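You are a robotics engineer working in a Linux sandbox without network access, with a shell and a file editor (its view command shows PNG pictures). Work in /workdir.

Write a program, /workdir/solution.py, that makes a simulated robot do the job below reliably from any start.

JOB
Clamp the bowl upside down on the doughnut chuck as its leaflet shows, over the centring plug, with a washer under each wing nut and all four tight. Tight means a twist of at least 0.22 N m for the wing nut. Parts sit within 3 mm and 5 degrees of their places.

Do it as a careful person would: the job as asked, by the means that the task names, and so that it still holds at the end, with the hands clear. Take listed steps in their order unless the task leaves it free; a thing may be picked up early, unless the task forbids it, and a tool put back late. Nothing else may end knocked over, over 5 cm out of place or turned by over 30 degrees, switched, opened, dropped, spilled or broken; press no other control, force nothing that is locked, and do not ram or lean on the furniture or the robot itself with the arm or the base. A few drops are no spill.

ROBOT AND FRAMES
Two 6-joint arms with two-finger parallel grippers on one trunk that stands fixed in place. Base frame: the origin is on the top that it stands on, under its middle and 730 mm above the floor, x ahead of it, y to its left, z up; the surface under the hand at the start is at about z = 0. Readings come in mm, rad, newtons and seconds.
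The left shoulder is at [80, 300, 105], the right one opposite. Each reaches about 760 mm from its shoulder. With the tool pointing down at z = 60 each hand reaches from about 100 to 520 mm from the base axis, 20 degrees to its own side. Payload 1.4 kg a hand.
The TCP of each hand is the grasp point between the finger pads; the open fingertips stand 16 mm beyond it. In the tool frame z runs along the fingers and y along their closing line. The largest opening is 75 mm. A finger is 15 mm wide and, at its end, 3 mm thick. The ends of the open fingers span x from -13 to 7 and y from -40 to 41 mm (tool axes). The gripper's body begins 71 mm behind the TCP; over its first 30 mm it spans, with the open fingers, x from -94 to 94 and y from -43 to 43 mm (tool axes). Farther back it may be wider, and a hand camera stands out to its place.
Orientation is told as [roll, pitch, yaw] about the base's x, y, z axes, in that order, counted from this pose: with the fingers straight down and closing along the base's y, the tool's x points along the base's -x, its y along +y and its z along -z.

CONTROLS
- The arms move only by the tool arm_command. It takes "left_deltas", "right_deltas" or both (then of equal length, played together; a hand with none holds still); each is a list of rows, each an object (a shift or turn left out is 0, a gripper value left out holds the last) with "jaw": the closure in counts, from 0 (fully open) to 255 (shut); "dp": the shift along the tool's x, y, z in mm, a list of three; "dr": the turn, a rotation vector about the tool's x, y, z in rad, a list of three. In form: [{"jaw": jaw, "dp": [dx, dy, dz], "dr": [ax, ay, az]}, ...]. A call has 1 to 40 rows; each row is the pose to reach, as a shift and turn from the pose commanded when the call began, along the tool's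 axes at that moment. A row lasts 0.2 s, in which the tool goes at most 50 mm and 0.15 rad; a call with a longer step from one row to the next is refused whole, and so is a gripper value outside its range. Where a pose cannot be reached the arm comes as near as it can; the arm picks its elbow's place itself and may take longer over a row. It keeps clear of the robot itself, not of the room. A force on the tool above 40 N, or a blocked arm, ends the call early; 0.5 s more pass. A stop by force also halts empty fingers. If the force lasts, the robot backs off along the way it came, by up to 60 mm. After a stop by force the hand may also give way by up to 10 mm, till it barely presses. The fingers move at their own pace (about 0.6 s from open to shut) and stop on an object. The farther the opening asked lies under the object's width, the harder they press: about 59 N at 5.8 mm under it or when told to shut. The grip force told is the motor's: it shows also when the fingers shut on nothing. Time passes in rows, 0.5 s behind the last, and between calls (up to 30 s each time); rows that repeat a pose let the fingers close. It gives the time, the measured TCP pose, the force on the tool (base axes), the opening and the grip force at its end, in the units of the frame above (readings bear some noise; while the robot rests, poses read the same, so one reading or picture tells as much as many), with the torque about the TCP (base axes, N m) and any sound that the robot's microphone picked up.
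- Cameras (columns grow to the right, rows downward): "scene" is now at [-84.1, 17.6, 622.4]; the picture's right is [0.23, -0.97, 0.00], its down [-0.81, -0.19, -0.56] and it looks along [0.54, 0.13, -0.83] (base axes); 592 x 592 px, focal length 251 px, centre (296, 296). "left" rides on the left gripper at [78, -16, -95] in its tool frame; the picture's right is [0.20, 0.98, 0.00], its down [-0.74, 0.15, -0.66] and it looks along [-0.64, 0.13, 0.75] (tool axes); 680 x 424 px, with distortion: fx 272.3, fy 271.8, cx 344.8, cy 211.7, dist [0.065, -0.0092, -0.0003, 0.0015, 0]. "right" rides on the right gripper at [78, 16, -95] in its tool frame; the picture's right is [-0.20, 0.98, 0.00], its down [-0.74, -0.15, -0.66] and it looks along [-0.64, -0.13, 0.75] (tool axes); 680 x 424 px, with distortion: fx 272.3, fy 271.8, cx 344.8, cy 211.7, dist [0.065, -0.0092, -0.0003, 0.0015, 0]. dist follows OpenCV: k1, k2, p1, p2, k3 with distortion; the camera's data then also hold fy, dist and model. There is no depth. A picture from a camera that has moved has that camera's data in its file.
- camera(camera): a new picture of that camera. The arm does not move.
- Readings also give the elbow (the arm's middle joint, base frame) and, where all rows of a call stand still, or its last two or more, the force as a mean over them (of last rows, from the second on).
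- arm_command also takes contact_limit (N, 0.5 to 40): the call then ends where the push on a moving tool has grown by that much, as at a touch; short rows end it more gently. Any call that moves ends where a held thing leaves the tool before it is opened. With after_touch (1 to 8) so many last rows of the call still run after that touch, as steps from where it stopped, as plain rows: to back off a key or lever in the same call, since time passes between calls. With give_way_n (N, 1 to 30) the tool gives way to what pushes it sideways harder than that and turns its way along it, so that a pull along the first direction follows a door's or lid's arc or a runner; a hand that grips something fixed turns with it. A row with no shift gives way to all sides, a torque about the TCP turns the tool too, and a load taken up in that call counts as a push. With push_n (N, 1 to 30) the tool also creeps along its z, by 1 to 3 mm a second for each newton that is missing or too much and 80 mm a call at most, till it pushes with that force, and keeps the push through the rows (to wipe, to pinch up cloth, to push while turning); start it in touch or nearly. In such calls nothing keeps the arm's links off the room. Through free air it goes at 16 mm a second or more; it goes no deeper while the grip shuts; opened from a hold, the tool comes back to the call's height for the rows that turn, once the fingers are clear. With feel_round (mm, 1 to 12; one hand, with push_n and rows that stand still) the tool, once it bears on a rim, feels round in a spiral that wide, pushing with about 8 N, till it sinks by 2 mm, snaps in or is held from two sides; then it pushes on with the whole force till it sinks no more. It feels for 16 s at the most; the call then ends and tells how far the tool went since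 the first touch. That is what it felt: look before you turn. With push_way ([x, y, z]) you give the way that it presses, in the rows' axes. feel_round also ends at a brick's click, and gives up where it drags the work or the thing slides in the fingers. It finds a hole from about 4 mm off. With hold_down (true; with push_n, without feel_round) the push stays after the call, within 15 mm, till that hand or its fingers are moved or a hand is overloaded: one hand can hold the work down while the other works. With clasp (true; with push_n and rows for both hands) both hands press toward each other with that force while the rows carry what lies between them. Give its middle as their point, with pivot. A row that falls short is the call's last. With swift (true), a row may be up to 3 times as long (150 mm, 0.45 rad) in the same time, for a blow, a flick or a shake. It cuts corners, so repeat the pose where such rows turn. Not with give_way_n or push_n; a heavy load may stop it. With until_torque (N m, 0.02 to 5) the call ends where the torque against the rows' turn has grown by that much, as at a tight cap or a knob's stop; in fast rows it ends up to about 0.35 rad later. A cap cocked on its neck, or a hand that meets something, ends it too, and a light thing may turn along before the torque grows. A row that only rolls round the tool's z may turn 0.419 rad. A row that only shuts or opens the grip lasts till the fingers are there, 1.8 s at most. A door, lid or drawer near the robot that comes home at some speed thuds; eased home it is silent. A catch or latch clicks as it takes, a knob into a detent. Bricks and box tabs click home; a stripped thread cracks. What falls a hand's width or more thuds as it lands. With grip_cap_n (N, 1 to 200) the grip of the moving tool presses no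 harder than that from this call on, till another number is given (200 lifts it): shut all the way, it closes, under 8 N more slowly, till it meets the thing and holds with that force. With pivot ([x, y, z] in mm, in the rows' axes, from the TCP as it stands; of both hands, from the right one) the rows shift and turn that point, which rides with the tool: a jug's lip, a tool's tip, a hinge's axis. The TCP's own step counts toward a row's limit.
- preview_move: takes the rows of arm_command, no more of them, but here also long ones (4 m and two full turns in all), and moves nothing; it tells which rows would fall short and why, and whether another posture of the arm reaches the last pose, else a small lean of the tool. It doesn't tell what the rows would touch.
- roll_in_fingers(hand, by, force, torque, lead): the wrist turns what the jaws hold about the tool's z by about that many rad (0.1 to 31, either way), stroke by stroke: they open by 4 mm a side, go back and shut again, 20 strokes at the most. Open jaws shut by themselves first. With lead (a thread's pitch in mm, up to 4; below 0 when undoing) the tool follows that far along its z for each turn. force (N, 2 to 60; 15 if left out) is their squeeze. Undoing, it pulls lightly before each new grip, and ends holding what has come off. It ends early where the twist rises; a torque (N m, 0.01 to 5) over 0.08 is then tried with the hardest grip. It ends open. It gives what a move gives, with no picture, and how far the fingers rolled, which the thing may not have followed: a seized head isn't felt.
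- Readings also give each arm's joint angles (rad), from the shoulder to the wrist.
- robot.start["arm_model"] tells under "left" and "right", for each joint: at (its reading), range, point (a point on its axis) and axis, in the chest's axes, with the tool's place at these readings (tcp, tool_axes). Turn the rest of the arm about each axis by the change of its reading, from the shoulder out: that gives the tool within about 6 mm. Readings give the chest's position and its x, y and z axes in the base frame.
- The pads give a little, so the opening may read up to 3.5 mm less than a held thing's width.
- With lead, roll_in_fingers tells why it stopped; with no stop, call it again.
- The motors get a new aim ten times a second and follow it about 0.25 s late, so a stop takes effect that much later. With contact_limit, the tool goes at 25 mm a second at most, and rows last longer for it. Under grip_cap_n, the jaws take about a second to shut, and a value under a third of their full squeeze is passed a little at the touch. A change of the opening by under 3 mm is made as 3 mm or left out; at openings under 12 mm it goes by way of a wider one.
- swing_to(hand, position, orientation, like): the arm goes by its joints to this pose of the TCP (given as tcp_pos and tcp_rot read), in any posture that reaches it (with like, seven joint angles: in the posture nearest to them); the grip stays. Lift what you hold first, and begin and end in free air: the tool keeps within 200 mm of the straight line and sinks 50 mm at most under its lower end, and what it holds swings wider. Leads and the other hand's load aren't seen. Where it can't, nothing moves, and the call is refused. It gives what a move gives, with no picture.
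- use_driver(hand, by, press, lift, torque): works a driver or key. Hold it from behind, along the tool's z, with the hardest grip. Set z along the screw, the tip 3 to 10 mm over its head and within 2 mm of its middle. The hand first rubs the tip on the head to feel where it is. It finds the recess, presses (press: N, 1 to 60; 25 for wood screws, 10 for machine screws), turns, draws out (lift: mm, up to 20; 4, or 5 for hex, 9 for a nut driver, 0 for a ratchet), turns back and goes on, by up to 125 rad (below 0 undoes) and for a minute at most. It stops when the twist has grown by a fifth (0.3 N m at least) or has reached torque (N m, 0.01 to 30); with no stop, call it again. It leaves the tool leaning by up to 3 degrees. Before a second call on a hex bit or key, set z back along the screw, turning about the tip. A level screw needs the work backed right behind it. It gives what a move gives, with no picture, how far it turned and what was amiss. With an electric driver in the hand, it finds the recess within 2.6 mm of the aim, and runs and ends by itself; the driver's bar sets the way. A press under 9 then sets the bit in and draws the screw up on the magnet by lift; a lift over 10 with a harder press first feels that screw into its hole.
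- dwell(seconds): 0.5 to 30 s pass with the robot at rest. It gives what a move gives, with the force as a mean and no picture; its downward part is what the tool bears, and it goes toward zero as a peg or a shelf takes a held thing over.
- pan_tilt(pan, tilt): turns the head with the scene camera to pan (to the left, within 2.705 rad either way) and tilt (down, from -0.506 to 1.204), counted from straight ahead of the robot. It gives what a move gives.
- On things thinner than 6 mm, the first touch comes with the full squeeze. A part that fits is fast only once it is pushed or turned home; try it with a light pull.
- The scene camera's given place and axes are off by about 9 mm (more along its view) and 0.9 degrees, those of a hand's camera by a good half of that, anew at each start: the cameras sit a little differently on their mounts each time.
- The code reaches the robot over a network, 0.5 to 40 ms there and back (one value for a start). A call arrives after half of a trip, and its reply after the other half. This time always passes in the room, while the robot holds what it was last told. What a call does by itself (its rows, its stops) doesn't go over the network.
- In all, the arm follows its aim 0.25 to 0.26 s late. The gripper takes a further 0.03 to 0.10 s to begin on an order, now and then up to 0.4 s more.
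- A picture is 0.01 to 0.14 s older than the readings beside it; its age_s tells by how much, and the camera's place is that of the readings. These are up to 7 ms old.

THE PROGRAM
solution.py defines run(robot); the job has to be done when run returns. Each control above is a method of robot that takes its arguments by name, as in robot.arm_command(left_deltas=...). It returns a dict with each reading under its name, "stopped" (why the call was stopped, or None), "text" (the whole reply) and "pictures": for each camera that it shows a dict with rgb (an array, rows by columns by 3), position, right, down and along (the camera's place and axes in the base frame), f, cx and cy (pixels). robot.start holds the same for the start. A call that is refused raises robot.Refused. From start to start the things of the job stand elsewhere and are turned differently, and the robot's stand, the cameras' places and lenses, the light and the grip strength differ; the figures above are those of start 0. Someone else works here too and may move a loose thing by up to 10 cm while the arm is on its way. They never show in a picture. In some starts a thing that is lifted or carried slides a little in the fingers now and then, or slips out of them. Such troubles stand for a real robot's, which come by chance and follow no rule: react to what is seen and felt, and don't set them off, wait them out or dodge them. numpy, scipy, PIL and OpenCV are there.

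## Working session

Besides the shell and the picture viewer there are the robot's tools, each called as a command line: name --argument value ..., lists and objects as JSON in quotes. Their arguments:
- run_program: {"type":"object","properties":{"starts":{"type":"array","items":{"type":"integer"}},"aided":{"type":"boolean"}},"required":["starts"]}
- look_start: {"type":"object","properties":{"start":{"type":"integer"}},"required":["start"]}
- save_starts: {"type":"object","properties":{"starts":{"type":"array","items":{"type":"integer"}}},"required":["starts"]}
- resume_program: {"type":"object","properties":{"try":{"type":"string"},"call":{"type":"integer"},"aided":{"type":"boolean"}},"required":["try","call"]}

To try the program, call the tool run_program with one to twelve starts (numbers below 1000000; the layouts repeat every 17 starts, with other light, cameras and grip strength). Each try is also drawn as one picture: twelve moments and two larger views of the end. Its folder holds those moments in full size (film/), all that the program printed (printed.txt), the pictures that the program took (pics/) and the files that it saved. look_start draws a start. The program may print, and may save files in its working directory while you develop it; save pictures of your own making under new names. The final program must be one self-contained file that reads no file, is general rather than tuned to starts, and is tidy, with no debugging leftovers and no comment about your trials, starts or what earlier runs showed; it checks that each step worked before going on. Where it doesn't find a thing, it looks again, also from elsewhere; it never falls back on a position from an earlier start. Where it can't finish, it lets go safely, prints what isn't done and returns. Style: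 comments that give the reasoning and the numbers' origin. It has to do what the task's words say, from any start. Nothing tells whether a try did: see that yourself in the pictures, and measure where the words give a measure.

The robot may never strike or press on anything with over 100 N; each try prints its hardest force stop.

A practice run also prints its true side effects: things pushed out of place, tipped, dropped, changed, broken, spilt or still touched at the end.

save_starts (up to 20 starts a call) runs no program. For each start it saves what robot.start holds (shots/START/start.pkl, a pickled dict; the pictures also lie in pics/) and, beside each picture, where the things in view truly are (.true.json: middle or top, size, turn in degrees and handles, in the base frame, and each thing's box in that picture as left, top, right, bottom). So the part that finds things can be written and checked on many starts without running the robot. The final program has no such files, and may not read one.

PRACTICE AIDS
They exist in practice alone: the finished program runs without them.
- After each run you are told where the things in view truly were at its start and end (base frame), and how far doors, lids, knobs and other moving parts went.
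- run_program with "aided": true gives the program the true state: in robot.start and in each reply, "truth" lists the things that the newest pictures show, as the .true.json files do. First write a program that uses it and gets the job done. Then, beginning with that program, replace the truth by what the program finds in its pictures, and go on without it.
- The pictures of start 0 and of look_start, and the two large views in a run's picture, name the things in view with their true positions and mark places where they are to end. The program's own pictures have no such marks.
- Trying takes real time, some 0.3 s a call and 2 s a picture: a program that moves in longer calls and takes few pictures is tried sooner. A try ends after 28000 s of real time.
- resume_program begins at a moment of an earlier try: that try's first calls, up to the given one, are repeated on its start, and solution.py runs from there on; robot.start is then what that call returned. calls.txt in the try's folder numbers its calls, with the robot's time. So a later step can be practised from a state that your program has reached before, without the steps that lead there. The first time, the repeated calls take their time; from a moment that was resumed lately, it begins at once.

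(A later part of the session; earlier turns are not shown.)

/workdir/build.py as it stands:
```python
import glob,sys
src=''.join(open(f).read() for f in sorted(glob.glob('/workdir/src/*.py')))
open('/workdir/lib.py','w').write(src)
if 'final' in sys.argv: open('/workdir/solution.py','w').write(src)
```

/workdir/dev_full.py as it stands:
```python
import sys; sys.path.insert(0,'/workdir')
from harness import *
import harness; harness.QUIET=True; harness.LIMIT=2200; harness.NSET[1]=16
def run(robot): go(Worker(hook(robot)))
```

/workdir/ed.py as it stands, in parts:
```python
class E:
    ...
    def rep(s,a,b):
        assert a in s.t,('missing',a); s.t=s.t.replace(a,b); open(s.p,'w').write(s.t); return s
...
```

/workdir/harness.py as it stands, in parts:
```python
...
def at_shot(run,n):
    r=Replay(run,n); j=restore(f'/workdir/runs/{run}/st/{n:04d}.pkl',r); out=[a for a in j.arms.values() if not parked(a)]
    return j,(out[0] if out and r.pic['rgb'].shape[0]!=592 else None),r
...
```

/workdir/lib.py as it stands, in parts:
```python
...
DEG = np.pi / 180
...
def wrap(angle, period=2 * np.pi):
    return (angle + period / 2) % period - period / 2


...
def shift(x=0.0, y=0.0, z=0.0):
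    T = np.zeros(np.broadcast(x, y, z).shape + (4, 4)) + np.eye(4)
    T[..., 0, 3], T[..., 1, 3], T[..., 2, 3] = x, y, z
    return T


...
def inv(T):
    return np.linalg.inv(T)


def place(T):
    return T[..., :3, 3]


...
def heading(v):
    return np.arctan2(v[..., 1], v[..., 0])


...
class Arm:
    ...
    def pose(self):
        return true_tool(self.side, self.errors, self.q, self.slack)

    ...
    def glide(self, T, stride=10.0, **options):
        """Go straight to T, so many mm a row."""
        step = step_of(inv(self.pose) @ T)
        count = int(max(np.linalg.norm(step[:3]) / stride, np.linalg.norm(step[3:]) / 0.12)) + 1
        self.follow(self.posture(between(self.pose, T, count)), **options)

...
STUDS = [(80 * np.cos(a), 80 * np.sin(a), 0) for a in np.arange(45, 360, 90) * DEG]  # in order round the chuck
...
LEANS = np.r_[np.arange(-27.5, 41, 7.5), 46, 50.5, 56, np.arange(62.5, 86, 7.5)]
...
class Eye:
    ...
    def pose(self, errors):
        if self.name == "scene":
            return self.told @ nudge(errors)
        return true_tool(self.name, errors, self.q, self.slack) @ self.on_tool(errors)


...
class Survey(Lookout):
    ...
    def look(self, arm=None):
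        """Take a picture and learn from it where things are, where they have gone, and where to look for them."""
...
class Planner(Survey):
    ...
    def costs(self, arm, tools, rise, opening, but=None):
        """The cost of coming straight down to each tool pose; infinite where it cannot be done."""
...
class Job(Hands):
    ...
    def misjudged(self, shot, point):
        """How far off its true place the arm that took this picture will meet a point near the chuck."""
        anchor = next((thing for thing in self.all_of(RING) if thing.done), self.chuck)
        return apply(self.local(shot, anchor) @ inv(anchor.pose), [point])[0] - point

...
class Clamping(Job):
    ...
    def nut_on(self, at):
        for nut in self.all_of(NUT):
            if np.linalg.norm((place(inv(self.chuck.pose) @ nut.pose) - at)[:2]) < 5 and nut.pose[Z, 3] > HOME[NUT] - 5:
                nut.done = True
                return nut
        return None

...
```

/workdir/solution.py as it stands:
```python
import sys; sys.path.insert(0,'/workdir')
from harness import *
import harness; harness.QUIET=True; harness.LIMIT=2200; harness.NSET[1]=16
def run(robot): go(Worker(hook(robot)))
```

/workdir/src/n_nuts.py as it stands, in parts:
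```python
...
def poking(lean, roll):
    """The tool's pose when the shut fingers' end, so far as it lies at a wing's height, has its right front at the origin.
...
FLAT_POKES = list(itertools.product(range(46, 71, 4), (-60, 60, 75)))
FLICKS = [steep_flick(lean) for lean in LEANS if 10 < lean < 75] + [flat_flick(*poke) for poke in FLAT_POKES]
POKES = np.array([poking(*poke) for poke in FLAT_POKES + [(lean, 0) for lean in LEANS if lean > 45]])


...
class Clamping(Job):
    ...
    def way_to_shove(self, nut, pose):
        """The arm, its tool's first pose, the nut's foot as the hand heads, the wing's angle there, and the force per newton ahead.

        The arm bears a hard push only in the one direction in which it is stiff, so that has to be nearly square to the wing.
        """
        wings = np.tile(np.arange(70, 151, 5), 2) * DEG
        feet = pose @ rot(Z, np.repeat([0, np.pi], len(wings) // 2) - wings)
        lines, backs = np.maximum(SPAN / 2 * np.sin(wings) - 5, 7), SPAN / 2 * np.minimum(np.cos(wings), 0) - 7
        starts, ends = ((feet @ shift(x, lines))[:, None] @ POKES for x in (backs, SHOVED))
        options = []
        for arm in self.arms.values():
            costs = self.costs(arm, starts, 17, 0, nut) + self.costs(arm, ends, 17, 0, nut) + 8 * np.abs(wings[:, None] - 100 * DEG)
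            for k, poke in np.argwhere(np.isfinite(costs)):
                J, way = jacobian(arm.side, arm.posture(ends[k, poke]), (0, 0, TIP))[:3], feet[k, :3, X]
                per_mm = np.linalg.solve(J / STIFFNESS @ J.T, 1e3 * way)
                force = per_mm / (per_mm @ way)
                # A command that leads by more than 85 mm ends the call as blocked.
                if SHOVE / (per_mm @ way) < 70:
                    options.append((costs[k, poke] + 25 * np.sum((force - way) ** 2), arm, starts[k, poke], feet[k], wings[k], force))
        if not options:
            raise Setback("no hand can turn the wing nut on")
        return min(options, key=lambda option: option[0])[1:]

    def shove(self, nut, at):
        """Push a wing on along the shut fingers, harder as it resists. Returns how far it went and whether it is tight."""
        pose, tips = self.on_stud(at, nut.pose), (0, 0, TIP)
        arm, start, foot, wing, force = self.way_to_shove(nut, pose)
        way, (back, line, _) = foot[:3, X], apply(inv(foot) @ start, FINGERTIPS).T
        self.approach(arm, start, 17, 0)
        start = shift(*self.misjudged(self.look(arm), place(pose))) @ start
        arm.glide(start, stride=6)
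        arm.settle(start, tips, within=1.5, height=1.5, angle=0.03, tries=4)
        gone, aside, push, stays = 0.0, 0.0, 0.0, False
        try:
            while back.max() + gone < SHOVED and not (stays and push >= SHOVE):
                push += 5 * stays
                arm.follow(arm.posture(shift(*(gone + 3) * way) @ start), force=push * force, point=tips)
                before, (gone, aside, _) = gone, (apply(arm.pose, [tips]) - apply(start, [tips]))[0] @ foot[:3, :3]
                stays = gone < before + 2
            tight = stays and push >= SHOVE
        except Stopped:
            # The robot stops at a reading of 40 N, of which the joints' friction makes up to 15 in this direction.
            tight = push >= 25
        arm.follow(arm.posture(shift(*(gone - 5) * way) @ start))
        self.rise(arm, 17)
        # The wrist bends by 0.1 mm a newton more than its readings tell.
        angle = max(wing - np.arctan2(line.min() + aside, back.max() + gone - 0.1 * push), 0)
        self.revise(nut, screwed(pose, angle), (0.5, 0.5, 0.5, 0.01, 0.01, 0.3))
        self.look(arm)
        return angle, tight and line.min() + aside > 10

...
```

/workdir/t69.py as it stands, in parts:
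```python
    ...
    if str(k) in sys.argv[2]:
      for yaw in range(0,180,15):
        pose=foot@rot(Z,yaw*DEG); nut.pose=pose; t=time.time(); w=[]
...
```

```bash
cd /workdir; python3 - <<'EOF'
from ed import E
e=E('src/n_nuts.py')
e.rep('''POKES = np.array([poking(*poke) for poke in FLAT_POKES + [(lean, 0) for lean in LEANS if lean > 45]])
''','''SHOVING = np.array(FLAT_POKES + [(lean, 0) for lean in LEANS if lean > 45])
POKES = np.array([poking(*poke) for poke in SHOVING])
SLIPPERY = 4 * (SHOVING[:, 1] < 0)  # rolled that way, the fingers' end slants towards the wing's tip
''')
e.rep("np.arange(70, 151, 5), 2) * DEG","np.arange(55, 151, 5), 2) * DEG")
e.rep('''            costs = self.costs(arm, starts, 17, 0, nut) + self.costs(arm, ends, 17, 0, nut) + 8 * np.abs(wings[:, None] - 100 * DEG)
''','''            costs = (self.costs(arm, starts, 17, 0, nut) + self.costs(arm, ends, 17, 0, nut)
                     + 8 * np.abs(wings[:, None] - 100 * DEG) + SLIPPERY)
''')
e.rep('''        start = shift(*self.misjudged(self.look(arm), place(pose))) @ start
        arm.glide(start, stride=6)
''','''        start = shift(*self.misjudged(self.look(arm), place(pose))) @ start
        if abs(wrap(heading((inv(pose) @ nut.pose)[:3, X]), np.pi)) > 0.25:
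            return 0.0, False
        arm.glide(start, stride=6)
''')
EOF
python3 build.py; sed -i 's/range(0,180,15)/range(0,180,int(sys.argv[3]) if len(sys.argv)>3 else 15)/' t69.py; time python3 t69.py runs/071_start56/st/fail.pkl 0 6
```

```text
[np.float64(21.7), np.float64(1.2), np.float64(1.0), np.float64(1.0)]
0 [ 150. -330.   94.] flick options 9 0 255 ('steep', np.float64(56.0)) 18.0 0.3
   0 [None, None] left head -100 lean 51 wing 100 F [ 1.    0.15 -0.33]
   6 [None, None] left head -94 lean 51 wing 100 F [ 1.    0.1  -0.33]
   12 [None, None] left head -88 lean 56 wing 100 F [ 1.    0.05 -0.32]
   18 [None, None] left head -82 lean 56 wing 100 F [ 1.   -0.01 -0.32]
   24 [None, None] left head -86 lean 56 wing 110 F [ 1.    0.03 -0.32]
   30 [None, None] left head -85 lean 56 wing 115 F [ 1.    0.02 -0.32]
   36 [None, None] left head -84 lean 56 wing 120 F [ 1.    0.01 -0.32]
   42 [None, None] left head -83 lean 56 wing 125 F [ 1.   -0.   -0.32]
   48 [None, None] left head -87 lean 56 wing 135 F [ 1.    0.03 -0.32]
   54 [None, None] left head -86 lean 56 wing 140 F [ 1.    0.02 -0.32]
   60 [None, None] left head -85 lean 56 wing 145 F [ 1.    0.01 -0.32]
   66 [None, None] left head -84 lean 56 wing 150 F [ 1.    0.   -0.32]
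   72 [None, '-8.5 arm0 turn19 lean77.5 strides1'] left head -78 lean 70 wing 150 F [ 1.   -0.14 -0.19]
   78 [None, '-6.6 arm0 turn19 lean70.0 strides1'] None
   84 [None, '-5.2 arm0 turn19 lean62.5 strides1'] None
   90 [None, '-7.4 arm0 turn19 lean62.5 strides1'] None
   96 [None, '-14.6 arm0 turn20 lean70.0 strides1'] None
   102 [None, '-14.3 arm0 turn20 lean62.5 strides1'] left head -133 lean 78 wing 55 F [ 1.    0.44 -0.13]
   108 [None, '-15.2 arm0 turn20 lean56.0 strides1'] left head -127 lean 70 wing 55 F [ 1.   0.4 -0.2]
   114 [None, None] left head -121 lean 63 wing 55 F [ 1.    0.34 -0.25]
   120 [None, None] left head -115 lean 56 wing 55 F [ 1.    0.28 -0.29]
   126 [None, None] left head -114 lean 56 wing 60 F [ 1.    0.27 -0.29]
   132 [None, None] left head -113 lean 56 wing 65 F [ 1.    0.26 -0.29]
   138 [None, None] left head -112 lean 56 wing 70 F [ 1.    0.26 -0.29]
   144 [None, None] left head -111 lean 56 wing 75 F [ 1.    0.25 -0.3 ]
   150 [None, None] left head -115 lean 56 wing 85 F [ 1.    0.28 -0.29]
   156 [None, None] left head -114 lean 56 wing 90 F [ 1.    0.27 -0.29]
   162 [None, None] left head -113 lean 56 wing 95 F [ 1.    0.27 -0.29]
   168 [None, None] left head -112 lean 56 wing 100 F [ 1.    0.26 -0.29]
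   174 [None, None] left head -106 lean 56 wing 100 F [ 1.    0.21 -0.3 ]
1 [ 149. -443.   94.] flick options 57 1 280 ('steep', np.float64(17.5)) 0.4 0.2
2 [ 262. -443.   94.] flick options 363 1 325 ('steep', np.float64(17.5)) 0.4 0.3
3 [ 263. -330.   94.] flick options 400 1 355 ('steep', np.float64(17.5)) 0.4 0.4
real	0m5.266s
user	0m7.923s
sys	0m0.120s
```

```bash
cd /workdir; grep -n "^SPAN\|SPAN =" src/*.py | head; cat > t76.py <<'EOF'
from harness import *
import sys
run=sys.argv[1]
for n in map(int,sys.argv[2:]):
    j,arm,r=at_shot(run,n)
    b=[(k,round(heading(j.nut_on(at).pose[:3,0])/DEG)%180) for k,at in enumerate(STUDS) if j.nut_on(at)]
    s=j.look(arm)
    print(n,arm.side,b,'->',[(k,round(heading(j.nut_on(at).pose[:3,0])/DEG)%180,round(s.fits[j.nut_on(at)].merit,2) if j.nut_on(at) in s.fits else None) for k,at in enumerate(STUDS) if j.nut_on(at)])
EOF
ls runs/073_start73/st/*.pic | sed 's/.*\///;s/.pic//' | awk '$1>880' | tr '\n' ' '; python3 t76.py 073_start73 $(ls runs/073_start73/st/*.pic | sed 's/.*\///;s/.pic//' | awk '$1>880 && $1<1300')
```

```text
src/e_parts.py:116:SPAN, BOSS = 37.8, 13.0  # what the fingers read across a nut's wings and across its boss
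0885 0891 0907 0912 0928 0930 0942 0944 0958 0964 0972 0975 0984 0986 0996 0998 1008 1014 1023 1026 1038 1040 1049 1051 1060 1066 1076 1079 1086 1088 1098 1100 1109 1115 1126 1129 1138 1140 1147 1149 1160 1166 1181 1186 1195 1197 1207 1209 1219 1226 1236 1239 1251 1253 1265 1267 1276 1282 1293 1296 1306 1308 1320 1322 1332 1338 1350 1353 1363 1365 1374 1376 1388 1394 1414 1417 1426 1428 1437 1439 1449 1452 1464 1467 1477 1479 1489 1491 1500 1503 1516 1519 1529 1531 1540 1542 1551 1556 1564 1567 1576 1578 1588 1590 1602 885 right [(0, 46), (1, 154), (2, 42), (3, 160)] -> [(0, 46, None), (1, 154, np.float64(0.43)), (2, 42, np.float64(0.47)), (3, 164, np.float64(0.58))]
891 left [(0, 46), (1, 154), (2, 42), (3, 164)] -> [(0, 46, None), (1, 154, None), (2, 42, None), (3, 164, np.float64(0.3))]
907 left [(0, 134), (1, 154), (2, 42), (3, 164)] -> [(0, 134, None), (1, 154, None), (2, 42, None), (3, 164, None)]
912 right [(0, 134), (1, 154), (2, 42), (3, 164)] -> [(0, 134, None), (1, 154, None), (2, 42, np.float64(0.58)), (3, 164, np.float64(0.3))]
928 right [(0, 134), (1, 154), (2, 7), (3, 164)] -> [(0, 134, None), (1, 154, None), (2, 13, np.float64(0.54)), (3, 164, np.float64(0.48))]
930 right [(0, 134), (1, 154), (2, 13), (3, 164)] -> [(0, 134, None), (1, 154, np.float64(0.58)), (2, 13, np.float64(0.39)), (3, 164, np.float64(0.52))]
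942 right [(0, 134), (1, 142), (2, 13), (3, 164)] -> [(0, 134, None), (1, 149, np.float64(0.56)), (2, 14, np.float64(0.45)), (3, 164, None)]
944 right [(0, 134), (1, 149), (2, 14), (3, 164)] -> [(0, 134, None), (1, 149, np.float64(0.45)), (2, 14, np.float64(0.52)), (3, 164, np.float64(0.58))]
958 right [(0, 134), (1, 149), (2, 14), (3, 145)] -> [(0, 48, np.float64(0.58)), (1, 149, np.float64(0.4)), (2, 14, None), (3, 148, np.float64(0.59))]
964 left [(0, 142), (1, 149), (2, 14), (3, 148)] -> [(0, 49, np.float64(0.6)), (1, 149, np.float64(0.46)), (2, 14, None), (3, 148, np.float64(0.41))]
972 left [(0, 128), (1, 149), (2, 14), (3, 148)] -> [(0, 49, np.float64(0.65)), (1, 149, np.float64(0.5)), (2, 14, None), (3, 148, np.float64(0.44))]
975 right [(0, 119), (1, 149), (2, 14), (3, 148)] -> [(0, 119, None), (1, 149, None), (2, 14, np.float64(0.58)), (3, 148, np.float64(0.39))]
984 right [(0, 119), (1, 149), (2, 6), (3, 148)] -> [(0, 119, None), (1, 149, None), (2, 14, np.float64(0.56)), (3, 148, np.float64(0.44))]
986 right [(0, 119), (1, 149), (2, 14), (3, 148)] -> [(0, 119, None), (1, 149, np.float64(0.56)), (2, 14, np.float64(0.39)), (3, 148, np.float64(0.61))]
996 right [(0, 119), (1, 138), (2, 14), (3, 148)] -> [(0, 119, None), (1, 145, np.float64(0.54)), (2, 14, np.float64(0.45)), (3, 148, None)]
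998 right [(0, 119), (1, 145), (2, 14), (3, 148)] -> [(0, 48, np.float64(0.62)), (1, 146, np.float64(0.43)), (2, 14, None), (3, 148, np.float64(0.57))]
1008 right [(0, 118), (1, 146), (2, 14), (3, 137)] -> [(0, 48, np.float64(0.6)), (1, 146, np.float64(0.41)), (2, 14, np.float64(0.31)), (3, 141, np.float64(0.56))]
1014 left [(0, 118), (1, 146), (2, 14), (3, 141)] -> [(0, 48, np.float64(0.46)), (1, 146, np.float64(0.4)), (2, 14, np.float64(0.35)), (3, 141, np.float64(0.57))]
1023 left [(0, 100), (1, 146), (2, 14), (3, 141)] -> [(0, 52, np.float64(0.46)), (1, 146, np.float64(0.45)), (2, 14, np.float64(0.5)), (3, 142, None)]
1026 right [(0, 100), (1, 146), (2, 14), (3, 141)] -> [(0, 100, None), (1, 146, None), (2, 14, np.float64(0.57)), (3, 141, np.float64(0.39))]
1038 right [(0, 100), (1, 146), (2, 7), (3, 141)] -> [(0, 100, None), (1, 146, None), (2, 7, np.float64(0.48)), (3, 141, np.float64(0.44))]
1040 right [(0, 100), (1, 146), (2, 7), (3, 141)] -> [(0, 100, None), (1, 146, np.float64(0.57)), (2, 8, np.float64(0.33)), (3, 141, None)]
1049 right [(0, 100), (1, 138), (2, 8), (3, 141)] -> [(0, 100, None), (1, 145, np.float64(0.54)), (2, 8, np.float64(0.38)), (3, 141, None)]
1051 right [(0, 100), (1, 145), (2, 8), (3, 141)] -> [(0, 60, np.float64(0.46)), (1, 145, np.float64(0.42)), (2, 8, None), (3, 141, np.float64(0.61))]
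1060 right [(0, 113), (1, 145), (2, 8), (3, 134)] -> [(0, 48, np.float64(0.56)), (1, 145, np.float64(0.4)), (2, 8, np.float64(0.37)), (3, 139, np.float64(0.57))]
1066 left [(0, 112), (1, 145), (2, 8), (3, 139)] -> [(0, 49, np.float64(0.55)), (1, 145, np.float64(0.53)), (2, 8, None), (3, 140, np.float64(0.72))]
1076 left [(0, 94), (1, 145), (2, 8), (3, 140)] -> [(0, 49, np.float64(0.5)), (1, 145, np.float64(0.54)), (2, 8, None), (3, 140, np.float64(0.58))]
1079 right [(0, 94), (1, 145), (2, 8), (3, 140)] -> [(0, 94, None), (1, 145, None), (2, 8, np.float64(0.5)), (3, 140, np.float64(0.44))]
1086 right [(0, 94), (1, 145), (2, 9), (3, 140)] -> [(0, 94, None), (1, 145, None), (2, 14, np.float64(0.56)), (3, 140, np.float64(0.44))]
1088 right [(0, 94), (1, 145), (2, 14), (3, 140)] -> [(0, 94, None), (1, 145, np.float64(0.57)), (2, 14, np.float64(0.41)), (3, 140, None)]
1098 right [(0, 94), (1, 133), (2, 14), (3, 140)] -> [(0, 94, None), (1, 129, np.float64(0.44)), (2, 14, np.float64(0.49)), (3, 140, None)]
1100 right [(0, 94), (1, 129), (2, 14), (3, 140)] -> [(0, 48, np.float64(0.58)), (1, 146, np.float64(0.41)), (2, 14, None), (3, 140, np.float64(0.58))]
1109 right [(0, 94), (1, 130), (2, 14), (3, 132)] -> [(0, 48, np.float64(0.58)), (1, 146, np.float64(0.39)), (2, 14, np.float64(0.42)), (3, 138, np.float64(0.54))]
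1115 left [(0, 94), (1, 130), (2, 14), (3, 138)] -> [(0, 49, np.float64(0.59)), (1, 148, np.float64(0.4)), (2, 14, np.float64(0.39)), (3, 138, np.float64(0.5))]
1126 left [(0, 79), (1, 130), (2, 14), (3, 138)] -> [(0, 61, np.float64(0.5)), (1, 148, np.float64(0.45)), (2, 14, np.float64(0.45)), (3, 138, None)]
1129 right [(0, 79), (1, 131), (2, 14), (3, 138)] -> [(0, 79, None), (1, 131, None), (2, 14, np.float64(0.59)), (3, 138, np.float64(0.4))]
1138 right [(0, 79), (1, 131), (2, 7), (3, 138)] -> [(0, 79, None), (1, 131, None), (2, 14, np.float64(0.57)), (3, 138, np.float64(0.43))]
1140 right [(0, 79), (1, 131), (2, 14), (3, 138)] -> [(0, 79, None), (1, 144, np.float64(0.51)), (2, 14, np.float64(0.5)), (3, 138, None)]
1147 right [(0, 79), (1, 131), (2, 14), (3, 138)] -> [(0, 79, None), (1, 139, np.float64(0.51)), (2, 14, np.float64(0.48)), (3, 138, None)]
1149 right [(0, 79), (1, 139), (2, 14), (3, 138)] -> [(0, 61, np.float64(0.55)), (1, 139, np.float64(0.38)), (2, 14, np.float64(0.31)), (3, 138, np.float64(0.59))]
1160 right [(0, 43), (1, 139), (2, 14), (3, 131)] -> [(0, 61, np.float64(0.54)), (1, 139, np.float64(0.36)), (2, 14, np.float64(0.43)), (3, 135, np.float64(0.55))]
1166 left [(0, 43), (1, 139), (2, 14), (3, 136)] -> [(0, 61, np.float64(0.65)), (1, 139, np.float64(0.31)), (2, 14, None), (3, 135, np.float64(0.29))]
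1181 left [(0, 143), (1, 139), (2, 14), (3, 135)] -> [(0, 61, np.float64(0.67)), (1, 139, np.float64(0.37)), (2, 14, np.float64(0.35)), (3, 135, np.float64(0.4))]
1186 right [(0, 119), (1, 139), (2, 14), (3, 135)] -> [(0, 119, None), (1, 139, None), (2, 14, np.float64(0.57)), (3, 135, np.float64(0.38))]
1195 right [(0, 119), (1, 139), (2, 7), (3, 135)] -> [(0, 119, None), (1, 139, None), (2, 14, np.float64(0.57)), (3, 136, np.float64(0.44))]
1197 right [(0, 119), (1, 139), (2, 14), (3, 136)] -> [(0, 119, None), (1, 140, np.float64(0.53)), (2, 14, np.float64(0.44)), (3, 136, None)]
1207 right [(0, 119), (1, 132), (2, 14), (3, 136)] -> [(0, 119, None), (1, 139, np.float64(0.51)), (2, 14, np.float64(0.5)), (3, 136, None)]
1209 right [(0, 119), (1, 139), (2, 14), (3, 136)] -> [(0, 118, np.float64(0.38)), (1, 139, np.float64(0.39)), (2, 14, np.float64(0.32)), (3, 136, np.float64(0.4))]
1219 right [(0, 118), (1, 139), (2, 14), (3, 132)] -> [(0, 118, np.float64(0.39)), (1, 139, np.float64(0.4)), (2, 14, np.float64(0.43)), (3, 136, np.float64(0.58))]
1226 left [(0, 118), (1, 139), (2, 14), (3, 136)] -> [(0, 47, np.float64(0.39)), (1, 139, np.float64(0.37)), (2, 14, np.float64(0.36)), (3, 135, np.float64(0.42))]
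1236 left [(0, 100), (1, 139), (2, 14), (3, 134)] -> [(0, 55, np.float64(0.43)), (1, 139, np.float64(0.33)), (2, 14, np.float64(0.4)), (3, 135, None)]
1239 right [(0, 100), (1, 139), (2, 14), (3, 135)] -> [(0, 100, None), (1, 139, None), (2, 14, np.float64(0.57)), (3, 135, np.float64(0.39))]
1251 right [(0, 100), (1, 139), (2, 7), (3, 135)] -> [(0, 100, None), (1, 139, None), (2, 14, np.float64(0.58)), (3, 135, np.float64(0.45))]
1253 right [(0, 100), (1, 139), (2, 14), (3, 135)] -> [(0, 100, None), (1, 139, np.float64(0.54)), (2, 14, np.float64(0.47)), (3, 135, None)]
1265 right [(0, 100), (1, 132), (2, 14), (3, 135)] -> [(0, 100, None), (1, 139, np.float64(0.49)), (2, 14, np.float64(0.5)), (3, 135, None)]
1267 right [(0, 100), (1, 139), (2, 14), (3, 135)] -> [(0, 61, np.float64(0.55)), (1, 139, np.float64(0.37)), (2, 14, np.float64(0.29)), (3, 135, np.float64(0.57))]
1276 right [(0, 107), (1, 139), (2, 14), (3, 128)] -> [(0, 61, np.float64(0.56)), (1, 139, np.float64(0.37)), (2, 14, np.float64(0.46)), (3, 131, np.float64(0.46))]
1282 left [(0, 107), (1, 139), (2, 14), (3, 131)] -> [(0, 61, np.float64(0.6)), (1, 139, np.float64(0.4)), (2, 14, np.float64(0.44)), (3, 131, np.float64(0.47))]
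1293 left [(0, 77), (1, 139), (2, 14), (3, 131)] -> [(0, 56, np.float64(0.39)), (1, 139, np.float64(0.47)), (2, 14, np.float64(0.52)), (3, 131, None)]
1296 right [(0, 77), (1, 139), (2, 14), (3, 131)] -> [(0, 77, None), (1, 139, None), (2, 14, np.float64(0.59)), (3, 131, np.float64(0.44))]
```

```bash
cd /workdir; head -30 t41.py; nproc; (time timeout 500 python3 t41.py) 2>&1 | tail -30 | cut -c1-220
```

```text
from t17 import *
def one(s):
    L=world(s); L.__class__=Worker; out=[]; t0=time.time(); C=L.chuck.pose
    for kind,S in [(PLUG,(0,0,0)),(BOWL,(0,0,0)),(RING,(0,0,0))]+[(WASHER,S) for S in STUDS]+[(NUT,S) for S in STUDS]:
        c=L.goal_costs(kind,S); G=L.goal(kind,S); txt=f'[{free_strides(c).max()*15+15}]' if kind is NUT else ''
        try:
            for _ in range(5):
                leg=L.plan([t for t in L.all_of(kind) if not t.done],c.min(1))
                if isinstance(leg,Rake):
                    txt+=f'rake{leg.move[:2].round()}('
                    for _ in range(4):
                        P,rc=L.ways_to_rake(leg); g=L.plan(L.all_of(RING),rc.min(1)); L.things.remove(g.thing); a=L.number(g.arm); txt+=f'{g.arm.side[0]}{180-tilt_of(g.thing.pose@g.take@g.grasp)/DEG:.0f}'
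                        if g.put is None: break
                        L.enter(RING,g.put,np.ones(6)); txt+=f'{place(g.put)[:2].round()}'
                    P,rc=L.ways_to_rake(leg,g.grasp[None]); k=np.argmin(rc[a]); T=P[k]@g.grasp; txt+=f'>lean{180-tilt_of(T)/DEG:.0f} tilt{k//24*6} tcp{place(T).round()} q{g.arm.posture(T).round(2)} c{rc[a].min():.0f}),'
                    L.enter(RING,shift(*L.free_spots(RING,1)[0]),np.ones(6)); txt+=f'{L.free_spots(RING,3)}'; t=L.all_of(kind)[0]; t.pose=shift(*leg.move)@t.pose; continue
                L.things.remove(leg.thing)
                if isinstance(leg,Push):
                    T=leg.thing.pose@leg.start; txt+=f'drag{leg.arm.side[0]}{180-tilt_of(T)/DEG:.0f}roll{np.arctan2(T[2,1],-T[2,0])/DEG:.0f}z{T[2,3]:.0f}{leg.move[:2].round()},'
                    L.enter(kind,shift(*leg.move)@leg.thing.pose,np.ones(6)); continue
                T=leg.thing.pose@leg.take@leg.grasp; a=L.number(leg.arm)
                if leg.put is None:
                    at=G.poses[np.argmin(L.goal_costs(kind,S,leg.grasp[None])[a,:,0])]
                    txt+=f'{leg.arm.side[0].upper()}{180-tilt_of(T)/DEG:.0f}>{180-tilt_of(at@leg.grasp)/DEG:.0f}'; break
                P=leg.put; txt+=f'{leg.arm.side[0]}{180-tilt_of(T)/DEG:.0f}>{180-tilt_of(P@leg.grasp)/DEG:.0f}'+(f't{tilt_of(P)/DEG:.0f}' if kind is NUT else '')+','
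                if kind is NUT and tilt_of(P)<.6: P=shift(*place(P)[:2])@rot(Z,heading(P[:3,0]))
                L.enter(kind,P,np.ones(6))
        except Setback: txt+='FAIL'; [L.things.remove(t) for t in [t for t in L.all_of(kind) if not t.done][:1]]
        L.enter(kind,C@shift(S[0],S[1],HOME.get(kind,94)),np.ones(6)).done=True; out.append(txt)
    print(s%17,f'{time.time()-t0:.0f}s',*out[:3],'|',*out[3:7],'|',*out[7:],flush=True)
2
1 24s R2>2 R10>10 R35>40 | R5>5 R17>17 R33>33 R40>40 | [555]l45>35t16,R2>2 [555]r45>35t16,R2>2 [555]l6>5t96,l45>35t16,R2>2 [555]r3>3t96,l45>35t16,R2>2
0 43s rake[-116.  -31.](r15>lean85 tilt12 tcp[749. -48. 142.] q[ 0.28  1.13  0.76 -0.22 -0.16  0.54] c6),[array([ 290., -180.,    0.]), array([430., 260.,   0.]), array([ 290., -240.,    0.])]r40>40,L51>51 rake[-22.  29.
2 22s R2>2 R10>10 L19>20 | R5>5 R12>12 R32>32 L25>25 | [555]l34>46t16,R2>2 [555]l37>35t24,R2>2 [555]l5>5t96,r45>35t16,R2>2 [555]l14>12t96,l45>35t16,R2>2
3 19s R10>10 R18>17 L19>25 | R17>17 L12>13 R28>28 R40>40 | [420]L33>33 [555]l38>35t24,R2>2 [555]l37>35t24,R2>2 [495]l5>13t96,l34>46t16,R10>10
4 20s R10>10 R18>18 R10>10 | R5>5 R3>3 R2>3 R5>5 | [555]l45>35t16,R2>2 [555]r45>35t16,R2>2 [555]l24>46t24,R2>2 [465]r25>26t96,r45>35t16,R10>10
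5 23s R10>10 R18>18 R2>3 | R5>5 R10>10 R5>5 R20>20 | [555]l37>35t24,R2>2 [45]r34>46t16,R25>25 [555]l34>45t16,R2>2 [555]l9>12t96,l45>35t16,R2>2
6 26s R10>10 R10>10 L19>25 | L13>12 R32>32 R46>46 L25>25 | [555]l38>35t24,R2>2 [555]l25>46t24,R2>2 [510]l6>5t96,l34>46t16,R10>10 [435]l6>13t96,l34>46t16,R17>17
7 21s R10>10 R10>10 L19>25 | R20>20 L17>18 L32>33 R46>46 | [450]l45>35t16,R17>17 [555]l38>35t24,R2>2 [555]l36>35t24,R2>2 [555]l11>11t96,l34>46t16,R2>2
9 21s R10>10 R10>10 L16>25 | R10>10 L12>13 R20>20 R32>32 | [435]r42>35t16,R17>17 [555]l27>45t24,R2>2 [555]l21>21t96,r45>35t16,R5>5 [555]r3>3t96,r45>35t16,R2>3
8 44s R10>10 R18>18 L24>25 | L20>20 L12>12 L28>27 R46>46 | [420]l37>35t24,R17>18 [555]l27>45t24,R2>3 [555]l3>3t96,l34>46t16,R2>3 [465]dragl30roll84z16[ 42. -42.],l33>46t16,R10>10
10 22s R10>10 R10>10 L19>25 | R20>20 L12>13 L32>33 R40>40 | [435]l44>35t16,R17>17 [555]l32>46t16,R2>2 [555]l5>5t96,l34>46t16,R2>2 [555]l5>5t96,l45>35t16,R2>2
11 21s R2>3 R10>10 R49>56 | R2>2 R2>3 R5>5 R5>5 | [555]l44>35t16,R2>2 [555]l45>35t16,R2>2 [555]r5>5t96,r45>35t16,R2>2 [555]r6>5t96,r45>35t16,R2>2
12 21s R10>10 R10>10 L25>25 | L32>33 L18>18 L32>33 R40>40 | [420]r44>35t16,R17>17 [555]l27>45t24,R2>2 [555]l5>5t96,l34>46t16,R2>2 [495]l8>21t96,l34>46t16,R10>10
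13 18s R18>18 R63>63 R10>10 | R12>13 R5>5 R13>12 R20>20 | [405]l45>35t16,R25>25 [555]r45>35t16,R2>2 [405]l38>35t24,R25>25 [315]r37>35t24,R33>32
14 20s R3>3 R10>10 R2>3 | R5>5 R3>3 R5>5 R17>18 | [555]l37>35t24,R2>2 [555]l37>35t24,R2>2 [555]l25>46t24,R2>3 [555]r5>5t96,l45>35t16,R2>2
15 31s r32>33,L51>51 rake[-47.  47.](l8>lean97 tilt6 tcp[797. 108. 209.] q[-0.25  1.26  0.6  -0.42  0.31  1.66] c7),[array([430., 100.,   0.]), array([370., 100.,   0.])]L62>63 L46>46 | L50>57 L27>28 R46>46 R51>63 | [105
16 19s R3>3 R10>10 R5>5 | R3>3 R2>3 R2>3 R3>2 | [555]l37>35t24,R2>2 [555]r37>35t24,R2>2 [555]r11>11t96,r45>35t16,R2>2 [555]r13>12t96,r45>35t16,R2>2

real	3m30.492s
user	6m51.648s
sys	0m0.493s
```

```bash
cd /workdir; python3 build.py; cp dev_full.py solution.py; cp -r src src_v8
```

```text
(no output)
```

run_program --starts '[90,66]'

```text
start 90: the program ran to its end; ended at 3744 s after 2203 calls; force stops 0; side effects: bowl nut is still touched; picture: runs/074_start90/film.png
truly, at the start (base frame, mm): centring plug middle [0.0, -549.0, 13.0], turned 157.0 degrees; turned bowl middle [241.0, -631.0, 28.0], turned -84.0 degrees; plywood clamp ring middle [374.0, -143.0, 6.0], turned 162.0 degrees; steel washer middle [91.0, 154.0, 19.0], turned -90.0 degrees; steel washer middle [91.0, 98.0, 19.0], turned -90.0 degrees; steel washer middle [91.0, 42.0, 19.0], turned -90.0 degrees; steel washer middle [91.0, -14.0, 19.0], turned -90.0 degrees; wing nut middle [122.0, 220.0, 6.0], turned 45.0 degrees; wing nut middle [70.0, -81.0, 6.0], turned -41.0 degrees; wing nut middle [160.0, -87.0, 6.0], turned 170.0 degrees; wing nut middle [148.0, -214.0, 6.0], turned -180.0 degrees; ring rest middle [305.0, 100.0, 8.0], turned -90.0 degrees; chuck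 leaflet middle [470.0, -564.0, 133.0], turned -92.0 degrees; long peg board middle [115.0, 70.0, 11.0], turned -90.0 degrees
truly, at the end (base frame, mm): turned bowl middle [205.0, -386.0, 76.0], turned -54.0 degrees; plywood clamp ring middle [205.0, -386.0, 86.0], turned 0.0 degrees; steel washer middle [261.0, -442.0, 94.0], turned 150.0 degrees; steel washer middle [148.0, -442.0, 92.0], turned 165.0 degrees; steel washer middle [148.0, -329.0, 93.0], turned -120.0 degrees; steel washer middle [262.0, -329.0, 94.0], turned 74.0 degrees; wing nut middle [262.0, -328.0, 105.0], turned -127.0 degrees; wing nut middle [262.0, -442.0, 105.0], turned -10.0 degrees; wing nut middle [148.0, -328.0, 104.0], turned 67.0 degrees; wing nut middle [148.0, -442.0, 104.0], turned -85.0 degrees; chuck leaflet middle [470.0, -564.0, 133.0], turned -92.0 degrees; ring rest middle [311.0, 101.0, 8.0], turned -84.0 degrees
0 None
1557 MARK shove robot 2877s
1571 shove 0 114 False yaw 63 -> 67 seen 1 None
1571 MARK shove robot 2900s
1586 shove 0 112 False yaw 67 -> -45 seen 0 None
1607 MARK shove robot 2956s
1622 shove 0 103 False yaw 54 -> 62 seen 1 None
1622 MARK shove robot 2972s
1639 shove 0 0 False yaw 62 -> 66 seen 1 None
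1639 MARK shove robot 2990s
1654 shove 0 99 False yaw 66 -> -33 seen 0 None
1658 MARK shove robot 3014s
1674 shove 0 110 False yaw 63 -> 66 seen 1 None
1674 MARK shove robot 3035s
1690 SETBACK the left arm stopped short (out of reach)
1693 shove 0 74 False yaw 66 -> -8 seen 0 None
1696 MARK shove robot 3066s
1712 shove 0 108 False yaw 67 -> 72 seen 1 None
1725 SETBACK the fingers closed to 3 mm on the wing nut
1748 MARK shove robot 3147s
1767 shove 0 113 False yaw 54 -> 63 seen 1 None
1767 MARK shove robot 3166s
1781 shove 0 107 False yaw 63 -> 65 seen 1 None
1781 MARK shove robot 3181s
1801 shove 0 0 False yaw 65 -> 71 seen 1 None
1820 MARK shove robot 3224s
1834 shove 0 121 False yaw 63 -> -59 seen 0 None
1851 MARK shove robot 3277s
1867 shove 0 114 False yaw 64 -> 65 seen 1 None
1867 MARK shove robot 3295s
1882 shove 0 117 False yaw 65 -> 68 seen 1 None
1902 MARK shove robot 3341s
1921 shove 0 1 True yaw 58 -> 60 seen 1 None
1953 SETBACK the fingers have slipped off the wing nut
1992 MARK shove robot 3468s
2012 shove 0 0 False yaw 59 -> 66 seen 1 None
2039 MARK shove robot 3533s
2060 shove 0 0 False yaw 66 -> 70 seen 1 None
2077 MARK shove robot 3580s
2092 shove 0 102 False yaw 55 -> 63 seen 1 None
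2092 MARK shove robot 3598s
2107 shove 0 106 False yaw 63 -> 68 seen 1 None
2127 MARK shove robot 3645s
2142 shove 0 97 False yaw 58 -> 63 seen 1 None
2142 MARK shove robot 3670s
2156 shove 0 122 False yaw 63 -> 66 seen 1 None
2156 SETBACK the wing nuts do not get tight
2159 MARK shove robot 3690s
2162 SETBACK the left arm stopped short (out of reach)
2164 MARK shove robot 3696s
2183 shove 0 8 False yaw 66 -> 67 seen 1 None
2201 FAILED 11 tightening the wing nuts , in g
    r=f(s,*a,**k)
  File "/workdir/lib.py", line 606, in follow
    self.play(aims, **options)
    ~~~~~~~~~^^^^^^^^^^^^^^^^^
  File "/workdir/harness.py", line 45, in g
    r=f(s,*a,**k)
  File "/workdir/lib.py", line 565, in play
    reply = self.robot.arm_command(**{self.side + "_deltas": deltas}, **options)
  File "/workdir/harness.py", line 11, in f
    if s.n>LIMIT: raise SystemError('too many calls')
                  ^^^^^^^^^^^^^^^^^^^^^^^^^^^^^^^^^^^
SystemError: too many calls

start 66: the program ran to its end; ended at 3509 s after 2201 calls; force stops 2, the hardest at 40 N; side effects: none; picture: runs/074_start66/film.png
truly, at the start (base frame, mm): centring plug middle [603.0, -106.0, 13.0], turned 6.0 degrees; turned bowl middle [796.0, 123.0, 28.0], turned -153.0 degrees; plywood clamp ring middle [413.0, 339.0, 15.0], turned 2.0 degrees; steel washer middle [100.0, -48.0, 19.0], turned -2.0 degrees; steel washer middle [156.0, -50.0, 19.0], turned -2.0 degrees; steel washer middle [212.0, -52.0, 19.0], turned -2.0 degrees; steel washer middle [268.0, -55.0, 19.0], turned -2.0 degrees; wing nut middle [334.0, -51.0, 6.0], turned 118.0 degrees; wing nut middle [262.0, -131.0, 6.0], turned 136.0 degrees; wing nut middle [393.0, -29.0, 6.0], turned -153.0 degrees; wing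 nut middle [125.0, 64.0, 6.0], turned 37.0 degrees; ring rest middle [278.0, 259.0, 8.0], turned -7.0 degrees; long peg board middle [185.0, -27.0, 11.0], turned -2.0 degrees; chuck leaflet middle [760.0, 334.0, 133.0], turned 0.0 degrees
truly, at the end (base frame, mm): turned bowl middle [635.0, 56.0, 76.0], turned -170.0 degrees; plywood clamp ring middle [635.0, 56.0, 86.0], turned 180.0 degrees; steel washer middle [691.0, -1.0, 93.0], turned -104.0 degrees; steel washer middle [578.0, -1.0, 93.0], turned -90.0 degrees; wing nut middle [578.0, -2.0, 104.0], turned 98.0 degrees; wing nut middle [692.0, -2.0, 105.0], turned -149.0 degrees; wing nut middle [578.0, 112.0, 104.0], turned 110.0 degrees; chuck leaflet middle [760.0, 334.0, 133.0], turned 0.0 degrees
hove robot 3046s
1804 shove 3 21 False yaw -48 -> -48 seen 1 None
1804 MARK shove robot 3065s
1818 shove 2 8 False yaw 32 -> 30 seen 1 None
1818 MARK shove robot 3079s
1836 shove 3 14 False yaw -48 -> -54 seen 1 None
1836 MARK shove robot 3096s
1846 shove 2 7 False yaw 30 -> 31 seen 1 None
1846 MARK shove robot 3108s
1862 shove 3 7 False yaw -54 -> -53 seen 1 None
1862 MARK shove robot 3124s
1875 shove 2 7 False yaw 31 -> 31 seen 1 None
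1875 MARK shove robot 3137s
1888 SETBACK out of the left arm's reach
1890 MARK shove robot 3154s
1911 shove 3 0 False yaw -49 -> -49 seen 0 None
1911 MARK shove robot 3173s
1923 shove 2 8 False yaw 31 -> 31 seen 1 None
1925 MARK shove robot 3193s
1942 shove 3 13 False yaw -48 -> -54 seen 1 None
1942 MARK shove robot 3212s
1955 shove 2 10 False yaw 31 -> 31 seen 1 None
1955 MARK shove robot 3226s
1972 shove 3 3 False yaw -54 -> -48 seen 1 None
1972 MARK shove robot 3243s
1985 shove 2 8 False yaw 31 -> 31 seen 1 None
1985 MARK shove robot 3257s
2000 SETBACK out of the left arm's reach
2003 MARK shove robot 3276s
2019 shove 3 7 False yaw -48 -> -54 seen 0 None
2019 MARK shove robot 3292s
2031 shove 2 7 False yaw 31 -> 31 seen 1 None
2033 MARK shove robot 3312s
2050 shove 3 18 False yaw -49 -> -48 seen 1 None
2050 MARK shove robot 3331s
2065 shove 2 7 False yaw 31 -> 31 seen 1 None
2065 MARK shove robot 3347s
2084 shove 3 13 False yaw -48 -> -54 seen 1 None
2084 MARK shove robot 3365s
2098 shove 2 9 False yaw 31 -> 31 seen 1 None
2098 MARK shove robot 3380s
2113 SETBACK the left arm stopped short (stopped in row 1 (left hand): the force on the tool passed its
2116 shove 3 0 False yaw -54 -> -55 seen 1 None
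2116 MARK shove robot 3398s
2131 shove 2 9 False yaw 31 -> 29 seen 1 None
2131 SETBACK the wing nuts do not get tight
2149 MARK shove robot 3438s
2161 shove 2 5 False yaw 28 -> 32 seen 1 None
2177 MARK shove robot 3478s
2195 shove 3 4 False yaw -54 -> -57 seen 1 None
2195 MARK shove robot 3501s
2201 FAILED 11 tightening the wing nuts , in g
    r=f(s,*a,**k)
  File "/workdir/lib.py", line 606, in follow
    self.play(aims, **options)
    ~~~~~~~~~^^^^^^^^^^^^^^^^^
  File "/workdir/harness.py", line 45, in g
    r=f(s,*a,**k)
  File "/workdir/lib.py", line 565, in play
    reply = self.robot.arm_command(**{self.side + "_deltas": deltas}, **options)
  File "/workdir/harness.py", line 11, in f
    if s.n>LIMIT: raise SystemError('too many calls')
                  ^^^^^^^^^^^^^^^^^^^^^^^^^^^^^^^^^^^
SystemError: too many calls
```

```bash
cd /workdir; grep -n "drive\|SETBACK\|MARK next" runs/074_start66/log.txt | cut -c1-150 | head -90
```

```text
6:6 MARK next 1 after finding the chuck robot 8s cpu 22s
14:22 MARK next 2 after calibrating the left arm robot 79s cpu 18s
22:37 MARK next 3 after calibrating the right arm robot 143s cpu 25s
159:195 MARK next 4 after fitting the plug robot 571s cpu 119s
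200:254 MARK next 5 after fitting the bowl robot 686s cpu 12s
212:273 SETBACK the fingers closed to 0 mm on the ring
225:294 SETBACK the fingers closed to 0 mm on the ring
253:340 MARK next 6 after fitting the ring robot 818s cpu 12s
269:366 MARK next 7 after fitting washer 1 robot 856s cpu 2s
285:399 MARK next 8 after fitting washer 2 robot 905s cpu 3s
301:419 MARK next 9 after fitting washer 3 robot 945s cpu 3s
319:442 MARK next 10 after fitting washer 4 robot 990s cpu 3s
331:467 SETBACK the right arm stopped short (stopped in row 5 (right hand): the held thing left the tool; 
428:805 MARK next 11 after fitting the wing nuts robot 1982s cpu 63s
441:820 drive 0 75 False z 94.8 yaw 8 seen 1 None
453:832 drive 2 36 False z 94.2 yaw 79 seen 0 None
471:855 drive 1 70 True z 94.4 yaw -53 seen 1 None
486:872 drive 3 30 False z 94.2 yaw 141 seen 1 None
500:888 drive 0 60 False z 94.1 yaw -51 seen 1 None
510:903 drive 2 30 False z 94.4 yaw 57 seen 0 None
526:925 drive 3 0 False z 94.4 yaw 141 seen 0 None
546:945 SETBACK the fingers have slipped off the wing nut
559:963 drive 0 45 False z 93.7 yaw -48 seen 1 None
569:979 drive 2 15 False z 94.5 yaw 44 seen 1 None
583:997 SETBACK the left arm stopped short (stopped in row 1 (left hand): the force on the tool passed its
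587:1000 drive 3 0 False z 94.1 yaw 130 seen 1 None
605:1023 drive 0 26 True z 93.9 yaw -70 seen 1 None
620:1037 drive 2 19 False z 94.5 yaw 35 seen 1 None
636:1054 drive 3 0 False z 94.1 yaw 131 seen 0 None
651:1069 drive 2 11 False z 94.3 yaw 32 seen 1 None
669:1087 drive 3 0 False z 94.2 yaw 141 seen 1 None
682:1099 drive 2 6 False z 94.5 yaw 35 seen 1 None
692:1109 drive 3 15 False z 94.0 yaw 126 seen 1 None
705:1122 drive 2 10 False z 94.3 yaw 33 seen 1 None
721:1141 drive 3 12 False z 94.1 yaw 133 seen 1 None
732:1155 drive 2 8 False z 94.5 yaw 31 seen 1 None
749:1174 drive 3 21 False z 94.0 yaw 132 seen 1 None
760:1185 drive 2 7 False z 94.4 yaw 30 seen 1 None
777:1205 drive 3 15 False z 94.3 yaw 133 seen 1 None
792:1224 drive 2 4 False z 94.5 yaw 33 seen 1 None
804:1235 SETBACK out of the left arm's reach
822:1256 drive 3 2 False z 94.2 yaw 130 seen 0 None
833:1268 drive 2 7 False z 94.3 yaw 33 seen 1 None
850:1286 drive 3 84 False z 93.6 yaw 132 seen 1 None
861:1299 drive 2 10 False z 94.5 yaw 33 seen 1 None
875:1316 drive 3 131 False z 93.8 yaw 131 seen 1 None
887:1330 drive 2 9 False z 94.5 yaw 33 seen 1 None
899:1342 SETBACK out of the left arm's reach
915:1359 drive 3 0 False z 93.8 yaw 129 seen 1 None
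926:1373 drive 2 8 False z 94.7 yaw 33 seen 1 None
944:1394 drive 3 4 False z 93.9 yaw 132 seen 1 None
956:1408 drive 2 9 False z 94.5 yaw 32 seen 1 None
972:1427 drive 3 18 False z 93.8 yaw 131 seen 1 None
985:1440 drive 2 8 False z 94.5 yaw 32 seen 1 None
1000:1458 drive 3 129 False z 94.0 yaw 132 seen 1 None
1013:1473 drive 2 12 False z 94.4 yaw 34 seen 1 None
1030:1490 drive 3 13 False z 94.0 yaw 133 seen 1 None
1043:1502 drive 2 12 False z 94.6 yaw 32 seen 1 None
1060:1522 drive 3 17 False z 93.9 yaw 133 seen 1 None
1071:1533 drive 2 8 False z 94.5 yaw 32 seen 1 None
1083:1546 drive 3 91 False z 93.3 yaw 132 seen 1 None
1096:1560 drive 2 8 False z 94.6 yaw 33 seen 1 None
1112:1578 drive 3 13 False z 93.4 yaw 126 seen 1 None
1125:1591 drive 2 9 False z 94.5 yaw 32 seen 1 None
1142:1609 drive 3 12 False z 93.4 yaw 114 seen 0 None
1154:1621 drive 2 7 False z 94.4 yaw 32 seen 1 None
1160:1625 drive 3 0 False z 93.9 yaw 132 seen 1 None
1173:1638 drive 2 9 False z 94.4 yaw 32 seen 1 None
1190:1655 drive 3 13 False z 93.8 yaw 126 seen 1 None
1203:1668 drive 2 10 False z 94.4 yaw 31 seen 1 None
1220:1687 drive 3 9 False z 93.9 yaw 126 seen 1 None
1232:1702 drive 2 8 False z 94.5 yaw 31 seen 1 None
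1248:1718 drive 3 7 False z 94.1 yaw 134 seen 1 None
1259:1731 drive 2 8 False z 94.3 yaw 32 seen 1 None
1275:1747 drive 3 13 False z 94.4 yaw 132 seen 1 None
1286:1758 drive 2 9 False z 94.4 yaw 31 seen 1 None
1302:1774 drive 3 141 False z 94.3 yaw -48 seen 1 None
1314:1785 drive 2 8 False z 94.4 yaw 32 seen 1 None
1332:1804 drive 3 21 False z 94.1 yaw -48 seen 1 None
1343:1818 drive 2 8 False z 94.2 yaw 30 seen 1 None
1360:1836 drive 3 14 False z 94.2 yaw -54 seen 1 None
1370:1846 drive 2 7 False z 94.4 yaw 31 seen 1 None
1386:1862 drive 3 7 False z 94.3 yaw -53 seen 1 None
1399:1875 drive 2 7 False z 94.7 yaw 31 seen 1 None
1410:1888 SETBACK out of the left arm's reach
1428:1911 drive 3 0 False z 94.3 yaw -49 seen 0 None
1439:1923 drive 2 8 False z 94.5 yaw 31 seen 1 None
1459:1942 drive 3 13 False z 94.2 yaw -54 seen 1 None
1472:1955 drive 2 10 False z 94.7 yaw 31 seen 1 None
1488:1972 drive 3 3 False z 94.3 yaw -48 seen 1 None
```

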